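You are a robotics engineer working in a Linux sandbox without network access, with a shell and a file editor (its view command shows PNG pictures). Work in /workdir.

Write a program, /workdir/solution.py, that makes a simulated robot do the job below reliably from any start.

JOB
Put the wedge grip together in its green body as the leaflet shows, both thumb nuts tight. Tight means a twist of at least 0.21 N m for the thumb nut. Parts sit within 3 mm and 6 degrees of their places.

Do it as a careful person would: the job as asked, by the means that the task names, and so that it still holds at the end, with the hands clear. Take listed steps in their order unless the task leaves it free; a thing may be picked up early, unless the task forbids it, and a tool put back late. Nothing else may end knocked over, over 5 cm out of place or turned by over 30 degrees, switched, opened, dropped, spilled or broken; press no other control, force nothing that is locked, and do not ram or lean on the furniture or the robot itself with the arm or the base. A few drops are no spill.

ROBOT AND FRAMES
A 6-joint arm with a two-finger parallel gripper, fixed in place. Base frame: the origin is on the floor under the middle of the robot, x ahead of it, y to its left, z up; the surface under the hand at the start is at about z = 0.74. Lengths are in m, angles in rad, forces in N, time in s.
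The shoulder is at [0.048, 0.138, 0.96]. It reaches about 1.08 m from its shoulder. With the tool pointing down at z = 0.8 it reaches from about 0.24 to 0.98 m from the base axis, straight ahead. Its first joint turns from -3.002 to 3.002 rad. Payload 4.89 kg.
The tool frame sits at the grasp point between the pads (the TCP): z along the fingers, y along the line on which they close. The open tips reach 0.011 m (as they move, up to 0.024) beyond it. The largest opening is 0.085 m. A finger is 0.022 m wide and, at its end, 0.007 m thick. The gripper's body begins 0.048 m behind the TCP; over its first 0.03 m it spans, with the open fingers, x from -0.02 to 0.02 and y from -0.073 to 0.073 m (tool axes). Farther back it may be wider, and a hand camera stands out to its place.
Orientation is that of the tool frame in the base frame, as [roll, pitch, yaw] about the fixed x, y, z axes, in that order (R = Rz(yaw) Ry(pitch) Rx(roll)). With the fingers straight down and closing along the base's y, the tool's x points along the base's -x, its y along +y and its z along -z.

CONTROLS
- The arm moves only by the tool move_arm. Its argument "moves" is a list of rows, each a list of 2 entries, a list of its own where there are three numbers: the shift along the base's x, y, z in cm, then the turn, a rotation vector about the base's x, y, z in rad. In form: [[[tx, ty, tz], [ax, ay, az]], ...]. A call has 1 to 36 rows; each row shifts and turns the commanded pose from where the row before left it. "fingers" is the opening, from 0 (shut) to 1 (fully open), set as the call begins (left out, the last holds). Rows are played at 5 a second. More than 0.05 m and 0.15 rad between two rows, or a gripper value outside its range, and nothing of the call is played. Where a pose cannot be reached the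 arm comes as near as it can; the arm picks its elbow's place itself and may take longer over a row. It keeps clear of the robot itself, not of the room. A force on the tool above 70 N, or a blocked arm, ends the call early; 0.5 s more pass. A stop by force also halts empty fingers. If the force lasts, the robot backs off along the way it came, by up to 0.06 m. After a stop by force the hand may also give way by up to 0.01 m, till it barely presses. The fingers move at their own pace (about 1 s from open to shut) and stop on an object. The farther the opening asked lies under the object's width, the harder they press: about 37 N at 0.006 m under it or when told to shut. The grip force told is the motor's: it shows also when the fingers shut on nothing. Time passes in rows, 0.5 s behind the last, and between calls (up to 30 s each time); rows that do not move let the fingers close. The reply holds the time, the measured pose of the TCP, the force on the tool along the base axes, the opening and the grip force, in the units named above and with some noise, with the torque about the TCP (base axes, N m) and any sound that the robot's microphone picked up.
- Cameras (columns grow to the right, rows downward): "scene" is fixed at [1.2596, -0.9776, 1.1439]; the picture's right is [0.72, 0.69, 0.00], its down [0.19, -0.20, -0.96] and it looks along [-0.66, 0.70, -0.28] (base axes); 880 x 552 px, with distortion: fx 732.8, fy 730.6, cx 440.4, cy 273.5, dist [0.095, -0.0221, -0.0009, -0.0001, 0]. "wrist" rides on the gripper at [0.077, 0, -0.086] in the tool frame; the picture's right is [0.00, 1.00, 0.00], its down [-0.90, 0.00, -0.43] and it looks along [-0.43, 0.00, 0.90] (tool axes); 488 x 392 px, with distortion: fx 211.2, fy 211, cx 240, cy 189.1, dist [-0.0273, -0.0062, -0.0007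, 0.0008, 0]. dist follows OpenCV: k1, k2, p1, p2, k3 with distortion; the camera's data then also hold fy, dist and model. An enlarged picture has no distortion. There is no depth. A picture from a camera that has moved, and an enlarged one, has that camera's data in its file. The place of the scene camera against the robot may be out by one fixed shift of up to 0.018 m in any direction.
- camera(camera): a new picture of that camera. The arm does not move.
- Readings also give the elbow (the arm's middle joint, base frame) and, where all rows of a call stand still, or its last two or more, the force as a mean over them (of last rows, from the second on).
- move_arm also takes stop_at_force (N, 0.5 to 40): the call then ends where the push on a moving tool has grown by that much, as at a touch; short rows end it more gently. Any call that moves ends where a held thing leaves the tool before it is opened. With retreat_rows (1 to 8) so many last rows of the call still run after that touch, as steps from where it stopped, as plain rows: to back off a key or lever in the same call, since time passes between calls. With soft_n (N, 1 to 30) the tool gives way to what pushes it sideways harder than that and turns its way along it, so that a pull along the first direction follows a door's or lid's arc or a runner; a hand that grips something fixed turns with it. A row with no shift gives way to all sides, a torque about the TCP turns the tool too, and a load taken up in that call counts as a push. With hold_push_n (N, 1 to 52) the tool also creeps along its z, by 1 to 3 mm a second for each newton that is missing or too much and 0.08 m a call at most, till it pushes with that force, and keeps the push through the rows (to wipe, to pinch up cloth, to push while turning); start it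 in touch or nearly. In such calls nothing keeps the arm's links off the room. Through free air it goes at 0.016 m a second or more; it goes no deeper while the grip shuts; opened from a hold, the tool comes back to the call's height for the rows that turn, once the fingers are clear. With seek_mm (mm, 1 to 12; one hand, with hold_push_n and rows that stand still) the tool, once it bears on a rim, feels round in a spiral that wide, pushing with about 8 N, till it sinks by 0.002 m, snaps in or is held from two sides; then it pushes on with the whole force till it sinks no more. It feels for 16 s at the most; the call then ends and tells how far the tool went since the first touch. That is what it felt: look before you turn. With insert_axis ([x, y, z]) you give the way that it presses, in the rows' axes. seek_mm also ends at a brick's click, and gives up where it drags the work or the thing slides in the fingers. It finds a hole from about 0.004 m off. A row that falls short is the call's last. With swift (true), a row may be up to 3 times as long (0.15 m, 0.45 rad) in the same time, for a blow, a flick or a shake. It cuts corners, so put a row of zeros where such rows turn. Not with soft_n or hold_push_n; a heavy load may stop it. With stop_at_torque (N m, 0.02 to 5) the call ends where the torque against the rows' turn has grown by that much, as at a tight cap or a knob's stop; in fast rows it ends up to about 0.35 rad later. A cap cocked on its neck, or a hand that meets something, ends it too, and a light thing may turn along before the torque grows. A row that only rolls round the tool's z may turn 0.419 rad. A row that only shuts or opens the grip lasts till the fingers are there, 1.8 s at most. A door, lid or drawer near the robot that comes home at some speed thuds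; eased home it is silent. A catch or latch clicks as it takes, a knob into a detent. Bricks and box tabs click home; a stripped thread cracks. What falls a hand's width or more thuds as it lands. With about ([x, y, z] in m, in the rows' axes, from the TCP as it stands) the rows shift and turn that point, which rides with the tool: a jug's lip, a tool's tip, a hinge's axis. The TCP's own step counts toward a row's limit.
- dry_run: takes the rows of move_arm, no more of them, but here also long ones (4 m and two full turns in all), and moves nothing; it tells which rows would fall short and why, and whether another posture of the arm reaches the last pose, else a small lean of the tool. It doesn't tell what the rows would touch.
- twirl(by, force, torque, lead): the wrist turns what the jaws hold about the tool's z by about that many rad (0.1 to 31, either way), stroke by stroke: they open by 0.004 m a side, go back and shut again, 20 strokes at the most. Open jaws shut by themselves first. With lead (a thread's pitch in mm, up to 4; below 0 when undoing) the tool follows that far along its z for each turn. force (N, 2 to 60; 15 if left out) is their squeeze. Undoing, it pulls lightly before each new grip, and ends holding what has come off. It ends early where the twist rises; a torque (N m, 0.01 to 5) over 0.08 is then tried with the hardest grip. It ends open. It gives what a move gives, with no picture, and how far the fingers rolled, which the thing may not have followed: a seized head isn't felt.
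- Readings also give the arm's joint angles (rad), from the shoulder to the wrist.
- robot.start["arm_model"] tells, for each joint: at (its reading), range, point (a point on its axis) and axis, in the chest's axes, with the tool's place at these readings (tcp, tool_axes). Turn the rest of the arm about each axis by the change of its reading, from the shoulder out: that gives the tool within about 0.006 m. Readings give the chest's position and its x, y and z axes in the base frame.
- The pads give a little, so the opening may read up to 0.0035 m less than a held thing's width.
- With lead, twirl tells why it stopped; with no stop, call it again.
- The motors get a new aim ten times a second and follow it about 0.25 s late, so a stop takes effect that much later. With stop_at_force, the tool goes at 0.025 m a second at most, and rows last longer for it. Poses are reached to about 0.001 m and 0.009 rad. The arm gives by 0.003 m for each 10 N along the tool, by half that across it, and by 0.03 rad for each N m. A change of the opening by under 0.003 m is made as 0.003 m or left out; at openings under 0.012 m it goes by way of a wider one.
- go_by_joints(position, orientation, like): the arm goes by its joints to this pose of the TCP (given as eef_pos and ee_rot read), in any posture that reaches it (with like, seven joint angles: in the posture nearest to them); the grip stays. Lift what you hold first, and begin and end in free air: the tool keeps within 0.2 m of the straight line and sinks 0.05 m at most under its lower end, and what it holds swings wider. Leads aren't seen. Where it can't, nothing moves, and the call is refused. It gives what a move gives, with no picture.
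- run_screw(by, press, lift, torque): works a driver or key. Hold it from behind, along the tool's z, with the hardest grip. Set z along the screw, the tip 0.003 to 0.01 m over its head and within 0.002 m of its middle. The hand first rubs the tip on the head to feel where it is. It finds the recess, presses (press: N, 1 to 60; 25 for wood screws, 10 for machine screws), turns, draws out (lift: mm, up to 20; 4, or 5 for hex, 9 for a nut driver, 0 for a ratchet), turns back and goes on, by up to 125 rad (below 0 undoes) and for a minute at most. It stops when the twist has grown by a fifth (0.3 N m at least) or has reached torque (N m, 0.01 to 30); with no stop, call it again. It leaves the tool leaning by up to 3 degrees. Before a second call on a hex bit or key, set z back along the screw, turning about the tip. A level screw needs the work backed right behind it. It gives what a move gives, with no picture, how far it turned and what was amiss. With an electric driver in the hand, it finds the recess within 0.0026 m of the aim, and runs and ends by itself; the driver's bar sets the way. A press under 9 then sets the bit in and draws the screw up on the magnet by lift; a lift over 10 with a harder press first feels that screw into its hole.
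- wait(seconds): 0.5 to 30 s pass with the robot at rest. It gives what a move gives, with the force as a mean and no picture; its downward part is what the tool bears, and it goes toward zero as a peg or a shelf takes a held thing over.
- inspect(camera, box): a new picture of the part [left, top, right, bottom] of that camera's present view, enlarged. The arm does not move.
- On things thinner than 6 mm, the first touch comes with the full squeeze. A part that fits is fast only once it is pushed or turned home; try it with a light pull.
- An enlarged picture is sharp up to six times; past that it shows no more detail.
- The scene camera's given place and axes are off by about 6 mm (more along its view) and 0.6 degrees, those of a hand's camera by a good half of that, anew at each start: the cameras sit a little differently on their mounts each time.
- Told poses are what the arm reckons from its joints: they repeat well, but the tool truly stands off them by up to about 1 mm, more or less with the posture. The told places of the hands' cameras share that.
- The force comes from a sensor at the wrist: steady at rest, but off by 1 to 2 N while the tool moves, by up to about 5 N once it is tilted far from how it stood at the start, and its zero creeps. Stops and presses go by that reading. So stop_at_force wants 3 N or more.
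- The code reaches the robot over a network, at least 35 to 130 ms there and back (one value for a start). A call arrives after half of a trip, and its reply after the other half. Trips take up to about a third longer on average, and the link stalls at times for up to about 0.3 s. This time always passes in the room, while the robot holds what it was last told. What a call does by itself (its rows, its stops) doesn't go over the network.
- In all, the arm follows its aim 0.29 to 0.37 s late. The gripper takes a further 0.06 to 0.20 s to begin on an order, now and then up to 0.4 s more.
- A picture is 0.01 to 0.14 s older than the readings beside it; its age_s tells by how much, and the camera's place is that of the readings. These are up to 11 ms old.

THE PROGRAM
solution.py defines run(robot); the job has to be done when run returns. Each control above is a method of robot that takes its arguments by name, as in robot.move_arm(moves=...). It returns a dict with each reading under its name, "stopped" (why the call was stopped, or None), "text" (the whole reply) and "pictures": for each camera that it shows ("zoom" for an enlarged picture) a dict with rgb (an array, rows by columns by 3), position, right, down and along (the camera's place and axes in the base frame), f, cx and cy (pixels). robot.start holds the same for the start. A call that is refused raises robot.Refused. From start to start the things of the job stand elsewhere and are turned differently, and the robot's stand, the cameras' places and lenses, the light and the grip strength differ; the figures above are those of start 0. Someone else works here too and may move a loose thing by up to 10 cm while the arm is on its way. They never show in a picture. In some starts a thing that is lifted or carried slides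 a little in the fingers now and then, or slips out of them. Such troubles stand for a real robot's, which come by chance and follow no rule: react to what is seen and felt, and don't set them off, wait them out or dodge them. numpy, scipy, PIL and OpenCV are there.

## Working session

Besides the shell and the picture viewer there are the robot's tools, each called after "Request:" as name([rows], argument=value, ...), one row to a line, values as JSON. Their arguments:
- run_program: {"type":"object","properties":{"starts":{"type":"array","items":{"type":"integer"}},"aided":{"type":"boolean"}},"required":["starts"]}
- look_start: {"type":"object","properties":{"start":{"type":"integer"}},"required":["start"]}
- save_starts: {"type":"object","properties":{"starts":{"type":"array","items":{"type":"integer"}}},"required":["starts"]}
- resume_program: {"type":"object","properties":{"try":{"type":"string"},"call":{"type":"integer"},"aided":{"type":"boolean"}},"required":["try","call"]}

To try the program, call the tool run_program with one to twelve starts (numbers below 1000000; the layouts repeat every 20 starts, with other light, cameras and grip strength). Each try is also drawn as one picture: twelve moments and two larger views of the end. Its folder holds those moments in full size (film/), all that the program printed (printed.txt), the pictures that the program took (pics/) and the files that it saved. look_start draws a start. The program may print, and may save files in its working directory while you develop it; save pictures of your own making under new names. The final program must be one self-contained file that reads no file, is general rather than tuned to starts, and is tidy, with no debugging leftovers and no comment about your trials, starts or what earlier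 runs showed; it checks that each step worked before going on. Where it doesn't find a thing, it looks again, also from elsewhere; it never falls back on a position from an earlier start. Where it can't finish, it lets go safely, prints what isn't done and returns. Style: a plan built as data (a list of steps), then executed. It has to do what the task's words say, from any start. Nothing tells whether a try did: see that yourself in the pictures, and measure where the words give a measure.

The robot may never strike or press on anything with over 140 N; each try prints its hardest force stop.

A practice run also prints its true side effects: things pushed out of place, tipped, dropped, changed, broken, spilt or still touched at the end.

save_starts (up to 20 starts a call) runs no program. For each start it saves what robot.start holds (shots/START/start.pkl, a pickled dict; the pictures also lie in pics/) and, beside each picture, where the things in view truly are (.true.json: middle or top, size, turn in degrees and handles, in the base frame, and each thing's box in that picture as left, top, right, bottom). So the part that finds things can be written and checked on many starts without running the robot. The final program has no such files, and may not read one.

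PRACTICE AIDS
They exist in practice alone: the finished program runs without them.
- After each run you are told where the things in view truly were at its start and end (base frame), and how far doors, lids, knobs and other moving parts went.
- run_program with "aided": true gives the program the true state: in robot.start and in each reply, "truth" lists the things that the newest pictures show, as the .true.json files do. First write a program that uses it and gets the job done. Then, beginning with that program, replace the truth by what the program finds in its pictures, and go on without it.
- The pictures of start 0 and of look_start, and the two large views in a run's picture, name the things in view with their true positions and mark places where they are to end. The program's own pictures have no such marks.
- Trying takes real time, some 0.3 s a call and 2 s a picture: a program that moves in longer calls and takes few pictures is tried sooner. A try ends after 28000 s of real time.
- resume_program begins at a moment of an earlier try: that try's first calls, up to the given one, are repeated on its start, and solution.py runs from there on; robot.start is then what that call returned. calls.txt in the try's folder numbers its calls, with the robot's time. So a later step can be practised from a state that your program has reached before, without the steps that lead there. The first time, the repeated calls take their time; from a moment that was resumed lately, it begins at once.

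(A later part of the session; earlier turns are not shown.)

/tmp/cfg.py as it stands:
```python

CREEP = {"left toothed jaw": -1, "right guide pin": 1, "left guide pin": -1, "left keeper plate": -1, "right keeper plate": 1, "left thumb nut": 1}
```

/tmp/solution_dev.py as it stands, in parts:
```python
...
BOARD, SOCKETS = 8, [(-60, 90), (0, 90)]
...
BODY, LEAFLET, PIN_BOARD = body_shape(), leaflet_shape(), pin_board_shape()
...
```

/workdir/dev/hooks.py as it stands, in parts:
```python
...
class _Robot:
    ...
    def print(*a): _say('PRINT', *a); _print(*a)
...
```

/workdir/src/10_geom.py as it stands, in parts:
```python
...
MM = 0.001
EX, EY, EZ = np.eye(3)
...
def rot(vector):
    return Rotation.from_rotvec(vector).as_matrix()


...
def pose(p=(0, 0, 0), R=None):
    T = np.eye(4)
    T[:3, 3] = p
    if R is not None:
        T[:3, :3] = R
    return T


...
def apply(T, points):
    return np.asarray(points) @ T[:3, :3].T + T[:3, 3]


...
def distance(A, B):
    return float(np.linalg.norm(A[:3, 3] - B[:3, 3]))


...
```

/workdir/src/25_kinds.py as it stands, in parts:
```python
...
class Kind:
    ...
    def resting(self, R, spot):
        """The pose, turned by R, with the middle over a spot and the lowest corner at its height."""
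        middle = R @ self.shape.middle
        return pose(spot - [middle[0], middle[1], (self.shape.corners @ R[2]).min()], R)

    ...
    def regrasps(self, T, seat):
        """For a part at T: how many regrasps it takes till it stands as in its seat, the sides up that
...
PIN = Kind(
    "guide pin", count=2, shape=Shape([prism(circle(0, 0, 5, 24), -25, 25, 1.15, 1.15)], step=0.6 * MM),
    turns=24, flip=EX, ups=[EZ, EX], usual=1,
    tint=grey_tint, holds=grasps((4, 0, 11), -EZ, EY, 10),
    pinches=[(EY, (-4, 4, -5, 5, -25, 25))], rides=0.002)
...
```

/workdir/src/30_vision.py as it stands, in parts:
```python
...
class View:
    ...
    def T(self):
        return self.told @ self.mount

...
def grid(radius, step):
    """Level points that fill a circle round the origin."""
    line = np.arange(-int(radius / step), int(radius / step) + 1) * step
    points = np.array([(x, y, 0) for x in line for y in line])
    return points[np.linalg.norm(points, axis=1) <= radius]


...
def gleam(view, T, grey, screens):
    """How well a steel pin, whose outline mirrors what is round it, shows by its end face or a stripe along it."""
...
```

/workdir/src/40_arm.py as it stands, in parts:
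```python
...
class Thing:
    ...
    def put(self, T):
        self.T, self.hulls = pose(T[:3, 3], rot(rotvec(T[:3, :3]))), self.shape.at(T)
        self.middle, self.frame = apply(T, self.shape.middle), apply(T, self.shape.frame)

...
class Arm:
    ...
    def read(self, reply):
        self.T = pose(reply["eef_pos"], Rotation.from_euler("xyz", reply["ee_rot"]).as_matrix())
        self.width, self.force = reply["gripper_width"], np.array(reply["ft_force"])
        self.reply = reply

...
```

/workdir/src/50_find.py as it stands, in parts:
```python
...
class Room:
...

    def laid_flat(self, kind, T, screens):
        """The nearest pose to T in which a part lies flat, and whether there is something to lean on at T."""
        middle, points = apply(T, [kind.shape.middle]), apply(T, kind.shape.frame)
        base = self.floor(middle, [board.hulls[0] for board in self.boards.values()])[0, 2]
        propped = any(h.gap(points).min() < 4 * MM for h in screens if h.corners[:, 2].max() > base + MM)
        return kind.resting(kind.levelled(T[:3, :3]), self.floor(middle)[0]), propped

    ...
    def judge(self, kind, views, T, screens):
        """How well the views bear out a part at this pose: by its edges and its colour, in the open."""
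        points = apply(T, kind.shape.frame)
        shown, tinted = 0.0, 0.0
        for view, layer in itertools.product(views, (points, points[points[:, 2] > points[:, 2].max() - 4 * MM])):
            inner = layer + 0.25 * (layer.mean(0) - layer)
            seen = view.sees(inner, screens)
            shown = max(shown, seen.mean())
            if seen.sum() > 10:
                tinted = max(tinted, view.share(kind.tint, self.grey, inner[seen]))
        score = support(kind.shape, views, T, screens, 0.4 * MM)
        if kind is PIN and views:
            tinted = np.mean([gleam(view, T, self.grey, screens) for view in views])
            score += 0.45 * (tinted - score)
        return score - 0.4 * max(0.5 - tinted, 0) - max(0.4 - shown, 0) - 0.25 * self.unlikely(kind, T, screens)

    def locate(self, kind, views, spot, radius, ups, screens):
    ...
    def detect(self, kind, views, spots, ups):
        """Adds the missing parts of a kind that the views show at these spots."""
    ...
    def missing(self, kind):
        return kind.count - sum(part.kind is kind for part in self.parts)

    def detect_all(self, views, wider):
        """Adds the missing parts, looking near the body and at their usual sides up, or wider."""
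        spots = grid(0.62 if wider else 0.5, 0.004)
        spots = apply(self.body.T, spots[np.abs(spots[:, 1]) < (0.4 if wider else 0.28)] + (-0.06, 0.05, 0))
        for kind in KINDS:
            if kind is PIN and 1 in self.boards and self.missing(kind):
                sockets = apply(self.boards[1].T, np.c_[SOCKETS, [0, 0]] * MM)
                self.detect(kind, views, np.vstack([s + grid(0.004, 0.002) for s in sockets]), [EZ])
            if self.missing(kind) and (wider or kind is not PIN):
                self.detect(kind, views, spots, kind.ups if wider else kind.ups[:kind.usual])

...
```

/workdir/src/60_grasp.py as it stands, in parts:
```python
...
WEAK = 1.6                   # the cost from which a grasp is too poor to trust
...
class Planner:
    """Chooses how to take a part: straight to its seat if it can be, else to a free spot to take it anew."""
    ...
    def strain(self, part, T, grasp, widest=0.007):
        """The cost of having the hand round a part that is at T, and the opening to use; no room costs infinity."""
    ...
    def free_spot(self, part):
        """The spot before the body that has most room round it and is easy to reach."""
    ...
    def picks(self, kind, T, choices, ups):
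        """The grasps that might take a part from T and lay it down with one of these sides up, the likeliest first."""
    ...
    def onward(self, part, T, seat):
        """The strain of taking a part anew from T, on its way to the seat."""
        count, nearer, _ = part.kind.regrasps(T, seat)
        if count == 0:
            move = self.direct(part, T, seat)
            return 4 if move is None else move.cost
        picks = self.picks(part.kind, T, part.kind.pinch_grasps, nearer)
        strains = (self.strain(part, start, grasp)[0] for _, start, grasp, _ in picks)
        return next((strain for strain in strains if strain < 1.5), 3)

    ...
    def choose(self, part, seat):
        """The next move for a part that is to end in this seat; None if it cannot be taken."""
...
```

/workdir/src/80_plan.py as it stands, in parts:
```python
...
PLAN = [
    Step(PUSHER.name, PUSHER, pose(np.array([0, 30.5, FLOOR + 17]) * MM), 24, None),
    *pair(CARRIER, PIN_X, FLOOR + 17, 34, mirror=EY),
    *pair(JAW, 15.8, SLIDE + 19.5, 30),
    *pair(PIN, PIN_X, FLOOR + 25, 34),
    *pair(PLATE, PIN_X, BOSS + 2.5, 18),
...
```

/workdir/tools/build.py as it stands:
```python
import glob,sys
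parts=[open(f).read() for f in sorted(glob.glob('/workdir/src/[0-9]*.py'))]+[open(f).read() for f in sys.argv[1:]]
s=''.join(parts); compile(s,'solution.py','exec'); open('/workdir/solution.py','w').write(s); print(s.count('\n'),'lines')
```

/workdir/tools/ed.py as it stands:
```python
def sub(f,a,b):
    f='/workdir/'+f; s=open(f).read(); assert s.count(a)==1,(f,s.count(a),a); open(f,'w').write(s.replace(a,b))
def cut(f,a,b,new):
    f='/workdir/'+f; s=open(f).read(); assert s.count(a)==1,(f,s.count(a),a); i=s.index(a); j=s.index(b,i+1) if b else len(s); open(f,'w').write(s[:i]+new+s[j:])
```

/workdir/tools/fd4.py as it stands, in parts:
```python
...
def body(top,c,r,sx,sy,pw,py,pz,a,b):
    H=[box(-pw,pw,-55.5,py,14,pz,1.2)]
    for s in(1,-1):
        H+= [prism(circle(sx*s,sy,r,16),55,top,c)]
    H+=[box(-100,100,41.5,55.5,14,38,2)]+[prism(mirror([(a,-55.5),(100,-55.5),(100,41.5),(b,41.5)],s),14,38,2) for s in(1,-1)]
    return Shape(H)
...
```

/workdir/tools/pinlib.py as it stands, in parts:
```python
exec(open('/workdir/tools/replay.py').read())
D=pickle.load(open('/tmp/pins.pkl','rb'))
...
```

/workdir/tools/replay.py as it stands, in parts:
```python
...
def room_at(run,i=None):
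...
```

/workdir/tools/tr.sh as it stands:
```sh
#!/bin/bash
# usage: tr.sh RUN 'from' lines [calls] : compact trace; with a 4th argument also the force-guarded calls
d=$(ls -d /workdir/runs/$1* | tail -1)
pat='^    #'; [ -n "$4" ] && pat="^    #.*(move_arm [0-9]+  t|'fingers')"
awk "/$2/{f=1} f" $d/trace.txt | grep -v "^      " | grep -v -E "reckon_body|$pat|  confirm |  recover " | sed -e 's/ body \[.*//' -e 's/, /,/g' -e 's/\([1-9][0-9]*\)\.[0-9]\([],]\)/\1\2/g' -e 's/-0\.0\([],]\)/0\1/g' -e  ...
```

```bash
cd /workdir && export OMP_NUM_THREADS=1 && python - <<'E'
exec(open('tools/ed.py').read())
sub('src/50_find.py','''            tinted = np.mean([gleam(view, T, self.grey, screens) for view in views])
''','''            tinted = np.mean([gleam(view, T, self.grey, screens) for view in views])
            if any(distance(T, socket) < 3.5 * MM and abs(T[2, 2]) > 0.995 for socket in self.sockets()):
                tinted = max(tinted, 1.2 * score)
''')
sub('src/50_find.py','''    def laid_flat(self, kind, T, screens):''','''    def sockets(self):
        """The poses of pins that stand in the pin board."""
        places = [pose(np.array([x, y, BOARD + 25]) * MM) for x, y in SOCKETS]
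        return [board.T @ place for board in self.boards.values() if board.shape is PIN_BOARD for place in places]

    def laid_flat(self, kind, T, screens):''')
sub('src/50_find.py','''            if kind is PIN and 1 in self.boards and self.missing(kind):
                sockets = apply(self.boards[1].T, np.c_[SOCKETS, [0, 0]] * MM)
                self.detect(kind, views, np.vstack([s + grid(0.004, 0.002) for s in sockets]), [EZ])
''','''            if kind is PIN and self.sockets() and self.missing(kind):
                self.detect(kind, views, np.vstack([S[:3, 3] + grid(0.004, 0.002) for S in self.sockets()]), [EZ])
''')
open('/tmp/cfg.py','w').write('''
SEED=5
WHERE=lambda step,n: ("table" if step.name.startswith("right") else "near") if step.kind is PIN and n<1 else None
''')
E
python tools/build.py dev/hooks.py /tmp/cfg.py dev/faults.py
```

```text
2329 lines
```

Request:
run_program(starts=[3004,3014])

```text
start 3004: the program ran to its end; ended at 1080 s after 438 calls; force stops 0; side effects: none; picture: runs/040_start3004/film.png
truly, at the start (base frame, m): pusher block middle [0.618, 0.222, 0.757], turned 116.0 degrees; jaw carrier middle [0.842, 0.117, 0.765], turned -45.0 degrees; toothed jaw middle [0.872, 0.028, 0.759], turned 26.0 degrees; jaw carrier middle [0.859, 0.241, 0.765], turned 108.0 degrees; toothed jaw middle [0.607, -0.041, 0.759], turned 53.0 degrees; guide pin middle [0.428, 0.421, 0.773], turned 135.0 degrees; keeper plate middle [0.542, 0.55, 0.76], turned -45.0 degrees; guide pin middle [0.385, 0.463, 0.773], turned 135.0 degrees; keeper plate middle [0.49, 0.497, 0.76], turned 135.0 degrees; thumb nut middle [0.44, 0.613, 0.758], turned 17.0 degrees; thumb nut middle [0.392, 0.555, 0.758], turned 135.0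 degrees; wedge grip leaflet middle [0.443, 0.168, 0.873], turned 133.0 degrees; jaw board middle [0.81, 0.166, 0.744], turned 135.0 degrees; grip body middle [0.636, 0.353, 0.774], turned 135.0 degrees
truly, at the end (base frame, m): pusher block middle [0.614, 0.332, 0.773], turned 135.0 degrees; jaw carrier middle [0.668, 0.336, 0.773], turned -45.0 degrees; toothed jaw middle [0.633, 0.371, 0.779], turned 135.0 degrees; jaw carrier middle [0.619, 0.385, 0.773], turned 135.0 degrees; toothed jaw middle [0.653, 0.351, 0.779], turned -45.0 degrees; guide pin middle [0.621, 0.383, 0.781], turned 61.0 degrees; keeper plate middle [0.685, 0.319, 0.793], turned -45.0 degrees; guide pin middle [0.666, 0.338, 0.781], turned 174.0 degrees; keeper plate middle [0.602, 0.402, 0.793], turned 135.0 degrees; thumb nut middle [0.699, 0.306, 0.806], turned 36.0 degrees; thumb nut middle [0.588, 0.416, 0.806], turned 37.0 degrees; grip body middle [0.636, 0.353, 0.774], turned 135.0 degrees; wedge grip leaflet middle [0.443, 0.168, 0.873], turned 133.0 degrees; jaw board middle [0.81, 0.166, 0.744], turned 135.0 degrees; pin board middle [0.449, 0.527, 0.754], turned 135.0 degrees
right guide pin: test drop
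left guide pin: test drop
the wedge grip is together

start 3014: the program ran to its end; ended at 1265 s after 536 calls; force stops 0; side effects: none; picture: runs/040_start3014/film.png
truly, at the start (base frame, m): pusher block middle [0.711, 0.132, 0.765], turned 141.0 degrees; jaw carrier middle [0.842, 0.117, 0.765], turned -45.0 degrees; toothed jaw middle [0.614, 0.204, 0.759], turned -49.0 degrees; jaw carrier middle [0.945, 0.066, 0.757], turned 112.0 degrees; toothed jaw middle [0.787, 0.07, 0.767], turned 90.0 degrees; guide pin middle [0.428, 0.421, 0.773], turned 135.0 degrees; keeper plate middle [0.542, 0.55, 0.76], turned -45.0 degrees; guide pin middle [0.385, 0.463, 0.773], turned 135.0 degrees; keeper plate middle [0.49, 0.497, 0.76], turned 135.0 degrees; thumb nut middle [0.469, 0.607, 0.758], turned 93.0 degrees; thumb nut middle [0.392, 0.555, 0.758], turned 135.0 degrees; wedge grip leaflet middle [0.449, 0.154, 0.873], turned 134.0 degrees; grip body middle [0.636, 0.353, 0.774], turned 135.0 degrees; jaw board middle [0.81, 0.166, 0.744], turned 135.0 degrees
truly, at the end (base frame, m): pusher block middle [0.614, 0.332, 0.773], turned 135.0 degrees; jaw carrier middle [0.669, 0.336, 0.773], turned -45.0 degrees; toothed jaw middle [0.654, 0.35, 0.779], turned -45.0 degrees; jaw carrier middle [0.619, 0.385, 0.773], turned 135.0 degrees; toothed jaw middle [0.634, 0.371, 0.779], turned 135.0 degrees; guide pin middle [0.622, 0.383, 0.781], turned 58.0 degrees; keeper plate middle [0.685, 0.319, 0.793], turned -45.0 degrees; guide pin middle [0.667, 0.338, 0.781], turned -175.0 degrees; keeper plate middle [0.602, 0.403, 0.793], turned 135.0 degrees; thumb nut middle [0.588, 0.416, 0.806], turned 33.0 degrees; thumb nut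 middle [0.699, 0.306, 0.806], turned 27.0 degrees; grip body middle [0.636, 0.353, 0.774], turned 135.0 degrees; wedge grip leaflet middle [0.449, 0.154, 0.873], turned 134.0 degrees; jaw board middle [0.81, 0.166, 0.744], turned 135.0 degrees; pin board middle [0.449, 0.527, 0.754], turned 135.0 degrees
right guide pin: test drop
left guide pin: test drop
left guide pin: the fingers shut to 0.000 m on the guide pin
left guide pin: the arm was stopped on its way (stopped in row 5: the held thing left the tool; the commanded pose is now the measured one)
the wedge grip is together
```

```bash
cd /workdir && W=135 tools/tr.sh 040_start3004 'STEP right guide pin' 48 | grep -v -E "HOME|look_at|reach_round|insert"; echo; W=135 tools/tr.sh 040_start3014 'STEP right guide pin' 75 | grep -v -E "HOME|look_at|reach_round|insert"
```

```text
STEP right guide pin # 173
  choose [0.7s #175] cost 0.32 seats True w 10 open 24 rel 18 pick [381,460,807][-180,0.0,-135] end [617,386,816][179,-0.2,135]
  choose [0.8s #175] cost 0.33 seats True w 10 open 24 rel 18 pick [423,419,807][-180,0,-150] end [617,386,816][179,-0.2,135]
  examine [0.0s #177] True guide pin [384,463,772][0.0,0.0,-0.4] views [84] [0.9] 
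  examine [0.0s #180] True guide pin [384,464,772][0.0,0.0,0.3] views [84,85] [0.81,0.87] 
FAULT right guide pin table [-42,-167,85]
PRINT right guide pin: test drop
  search [2.8s #203] pics 96
  choose [0.8s #205] cost 0.33 seats True w 10 open 24 rel 18 pick [423,419,807][-180,0,-150] end [617,386,816][180,-0.2,135]
  choose [5.6s #205] cost 1.25 seats False w 10 open 24 rel 24 pick [738,462,767][-178,-2,-25] end [720,495,769][-180,0.0,-100]
  examine [0.0s #207] True guide pin [427,420,772][0.0,0.0,-0.7] views [97] [0.92] 
  examine [0.0s #210] True guide pin [427,421,772][0.0,0.0,-0.7] views [97,98] [0.76,0.91] 
  SEAT right guide pin off [-0.1,-0.2,0.0] deg 0.0 views [105,106] 
STEP left guide pin # 228
  choose [4.4s #230] cost 1.22 seats False w 51 open 65 rel 65 pick [737,459,764][-179,-10,-122] end [719,491,766][178,-12,-107]
  examine [0.0s #232] True guide pin [741,463,745][90,-75,65] views [108] [0.77] 
  examine [0.1s #235] True guide pin [739,463,745][90,-75,63] views [108,109] [0.73,0.79] 
  set_down [0.3s #246] 
  choose [6.7s #246] cost 2.48 seats False w 10 open 24 rel 24 pick [712,496,768][179,30,169] end [733,475,772][180,-60,124]
  examine [0.2s #248] True guide pin [719,492,745][1,-90,-10] views [112] [0.76] 
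  examine [0.1s #251] True guide pin [720,493,745][-0.6,-90,-9] views [112,113] [0.67,0.89] 
  set_down [0.5s #262] 
  choose [0.8s #262] cost 0.32 seats True w 10 open 24 rel 18 pick [723,497,800][-179,0.1,-145] end [668,336,816][180,-0.2,134]
  examine [0.0s #264] True guide pin [720,494,765][180,0.0,-56] views [116] [0.84] 
  examine [0.1s #266] True guide pin [720,495,765][-180,0,-57] views [116,117] [0.66,0.74] 
FAULT left guide pin near 0
PRINT left guide pin: test drop
  search [2.1s #290] pics 128
  choose [12.9s #292] cost 2.51 seats False w 10 open 24 rel 24 pick [690,462,768][180,30,-76] end [733,475,773][180,-60,124]
  examine [1.2s #294] True guide pin [686,469,745][-90,-30,-166] views [129] [0.74] 

STEP right guide pin # 156
  choose [0.8s #158] cost 0.33 seats True w 10 open 24 rel 18 pick [424,418,807][180,0,-150] end [618,386,817][179,0.0,135]
  choose [0.7s #158] cost 0.33 seats True w 10 open 24 rel 18 pick [382,460,807][180,0,-134] end [618,386,817][179,0.0,135]
  examine [0.0s #160] True guide pin [386,463,772][0,0.0,0.4] views [79] [0.86] 
  examine [0.0s #163] True guide pin [385,464,772][0,0,0.3] views [79,80] [0.77,0.89] 
FAULT right guide pin table [-42,-167,85]
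PRINT right guide pin: test drop
  search [1.8s #186] pics 91
  choose [0.8s #188] cost 0.33 seats True w 10 open 24 rel 18 pick [424,418,807][180,0,-150] end [618,386,817][179,0.1,135]
  choose [5.9s #188] cost 2.13 seats False w 10 open 24 rel 24 pick [819,431,768][180,30,164] end [708,512,772][180,-60,-55]
  examine [0.0s #190] True guide pin [427,421,772][0,0,-0.1] views [92] [0.88] 
  examine [0.0s #193] True guide pin [428,421,772][0,0,2] views [92,93] [0.78,0.9] 
  SEAT right guide pin off [-0.6,-0.6,0] deg 0.1 views [100,101] 
STEP left guide pin # 211
  choose [6.4s #213] cost 2.13 seats False w 10 open 24 rel 24 pick [819,431,768][180,30,164] end [708,512,772][-180,-60,-55]
  examine [0.0s #215] True guide pin [826,429,745][6,-90,157] views [103] [0.86] 
  choose [6.6s #215] cost 2.38 seats False w 10 open 24 rel 24 pick [819,431,769][-180,30,163] end [707,514,773][-180,-60,-55]
  examine [0.1s #218] True guide pin [826,429,745][-178,-90,-17] views [103,104] [0.85,0.92] 
  set_down [0.5s #229] 
  choose [0.7s #229] cost 0.32 seats True w 10 open 24 rel 18 pick [724,496,800][-179,0.3,-145] end [670,335,817][180,0.0,135]
  examine [0.0s #231] True guide pin [721,493,765][180,0,124] views [107] [0.87] 
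  examine [0.2s #233] True guide pin [720,493,765][180,0.0,124] views [107,108] [0.72,0.69] 
FAULT left guide pin near 0
PRINT left guide pin: test drop
  search [3.1s #257] pics 119
  choose [8.1s #259] cost 1.01 seats False w 50 open 64 rel 64 pick [706,467,764][179,6,173] end [724,492,764][180,0.0,139]
  examine [0.0s #261] True guide pin [704,467,745][90,-75,-6] views [120] [0.82] 
  examine [0.1s #264] True guide pin [704,468,745][90,-75,-6] views [120,121] [0.79,0.79] 
  set_down [0.4s #275] 
  choose [5.9s #275] cost 3.30 seats False w 10 open 24 rel 24 pick [705,475,768][180,-29,49] end [708,513,790][180,60,124]
  examine [0.0s #277] True guide pin [722,493,745][90,-75,-40] views [124] [0.74] 
  examine [0.0s #298] True guide pin [718,493,745][90,-75,-41] views [135] [0.78] 
  search [4.5s #298] pics 136
  draw_out [4.5s #298] 
  choose [5.9s #298] cost 3.37 seats False w 10 open 24 rel 24 pick [701,475,768][180,-30,48] end [708,513,790][180,60,124]
  examine [0.0s #300] True guide pin [718,493,745][90,-75,-41] views [136] [0.78] 
  search [2.0s #319] pics 147
  draw_out [2.1s #319] 
  choose [6.2s #319] cost 2.16 seats False w 10 open 24 rel 24 pick [757,510,767][180,30,-130] end [708,512,772][180,-60,-55]
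  examine [0.0s #321] True guide pin [761,515,745][158,-90,-109] views [147] [0.89] 
  choose [6.0s #321] cost 2.37 seats False w 10 open 24 rel 24 pick [756,510,769][180,30,-131] end [707,514,773][180,-60,-55]
  examine [0.1s #324] True guide pin [761,516,745][174,-90,-125] views [147,148] [0.86,0.88] 
PRINT left guide pin: the fingers shut to 0.000 m on the guide pin
  choose [6.8s #331] cost 2.81 seats False w 10 open 24 rel 24 pick [745,497,768][180,30,-131] end [708,513,790][180,-60,-55]
  examine [0.2s #333] False guide pin [761,516,745][174,-90,-125] views [150] [-0.2] 
  examine [0.2s #335] False guide pin [761,516,745][174,-90,-125] views [151] [-0.2] 
  examine [0.1s #349] True guide pin [693,458,745][90,-75,-41] views [162] [0.8] 
  search [4.4s #349] pics 163
  choose [1.7s #349] cost 0.68 seats False w 10 open 24 rel 24 pick [693,458,767][-180,0,-131] end [721,494,767][-180,0,169]
  examine [0.0s #351] True guide pin [693,458,745][90,-75,-41] views [163] [0.87] 
  examine [0.1s #353] True guide pin [693,458,745][90,-75,-41] views [163,164] [0.85,0.83] 
  set_down [0.4s #364] 
```

```bash
cd /workdir && export OMP_NUM_THREADS=1 && cat > /tmp/p3.py <<'E'
exec(open('/workdir/tools/replay.py').read())
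L,room,i=room_at('040_start3014',121)
pl=Planner(room.arm,room)
part=[p for p in room.parts if p.kind is PIN and p.seat is None][0]
part.berth=0
seat=room.body.T@PLAN[6].seat; spot=pl.free_spot(part); print(spot, part.middle)
heading=np.arctan2(spot[1],spot[0])
for k in range(8):
    T=PIN.resting(rot((heading+k*np.pi/8)*EZ)@rot(np.pi/2*EY),spot)
    count,nearer,_=PIN.regrasps(T,seat)
    out=[]
    for _,start,g,_ in pl.picks(PIN,T,PIN.pinch_grasps,nearer):
        s=pl.strain(part,start,g)[0]
        if s<1.5: out.append((round(g.cost,2),round(s,2)))
        if len(out)==3: break
    old=part.T; part.put(T); m=pl.choose(part,seat); part.put(old)
    print(k*22.5,out,round(m.cost,2),round(m.grasp.cost,2),m.grasp.width)
E
python /tmp/p3.py
```

```text
[0.721  0.4947 0.7407] [0.7046 0.4682 0.7455]
0.0 [] 0.66 0.64 0.01
22.5 [(np.float64(1.89), np.float64(0.57))] 3.18 1.89 0.01
45.0 [(np.float64(1.32), np.float64(0.88)), (np.float64(1.51), np.float64(0.63)), (np.float64(1.82), np.float64(0.46))] 2.32 1.51 0.01
67.5 [(np.float64(0.97), np.float64(0.89)), (np.float64(0.97), np.float64(1.07)), (np.float64(1.24), np.float64(0.66))] 2.31 0.97 0.01
90.0 [(np.float64(0.97), np.float64(0.9)), (np.float64(0.97), np.float64(0.89)), (np.float64(1.2), np.float64(0.99))] 2.32 0.97 0.01
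112.5 [(np.float64(0.97), np.float64(1.29)), (np.float64(0.97), np.float64(0.89)), (np.float64(1.24), np.float64(0.98))] 2.31 0.97 0.01
135.0 [(np.float64(0.97), np.float64(0.88)), (np.float64(1.24), np.float64(0.65)), (np.float64(1.32), np.float64(1.33))] 2.3 0.97 0.01
157.5 [(np.float64(0.97), np.float64(0.87)), (np.float64(1.24), np.float64(0.64)), (np.float64(1.38), np.float64(0.81))] 2.29 0.97 0.01
```

```bash
cd /workdir && export OMP_NUM_THREADS=1 && python - <<'E'
exec(open('tools/ed.py').read())
sub('src/60_grasp.py','''        strains = (self.strain(part, start, grasp)[0] for _, start, grasp, _ in picks)
        return next((strain for strain in strains if strain < 1.5), 3)''','''        costs = ((grasp.cost, self.strain(part, start, grasp)[0]) for _, start, grasp, _ in picks)
        return next((hold + strain + (hold > WEAK) for hold, strain in costs if strain < 1.5), 4.5)''')
sub('src/60_grasp.py','''"""The strain of taking a part anew from T, on its way to the seat."""''','''"""The cost of taking a part anew from T, on its way to the seat."""''')
E
python tools/build.py dev/hooks.py
```

```text
2293 lines
```

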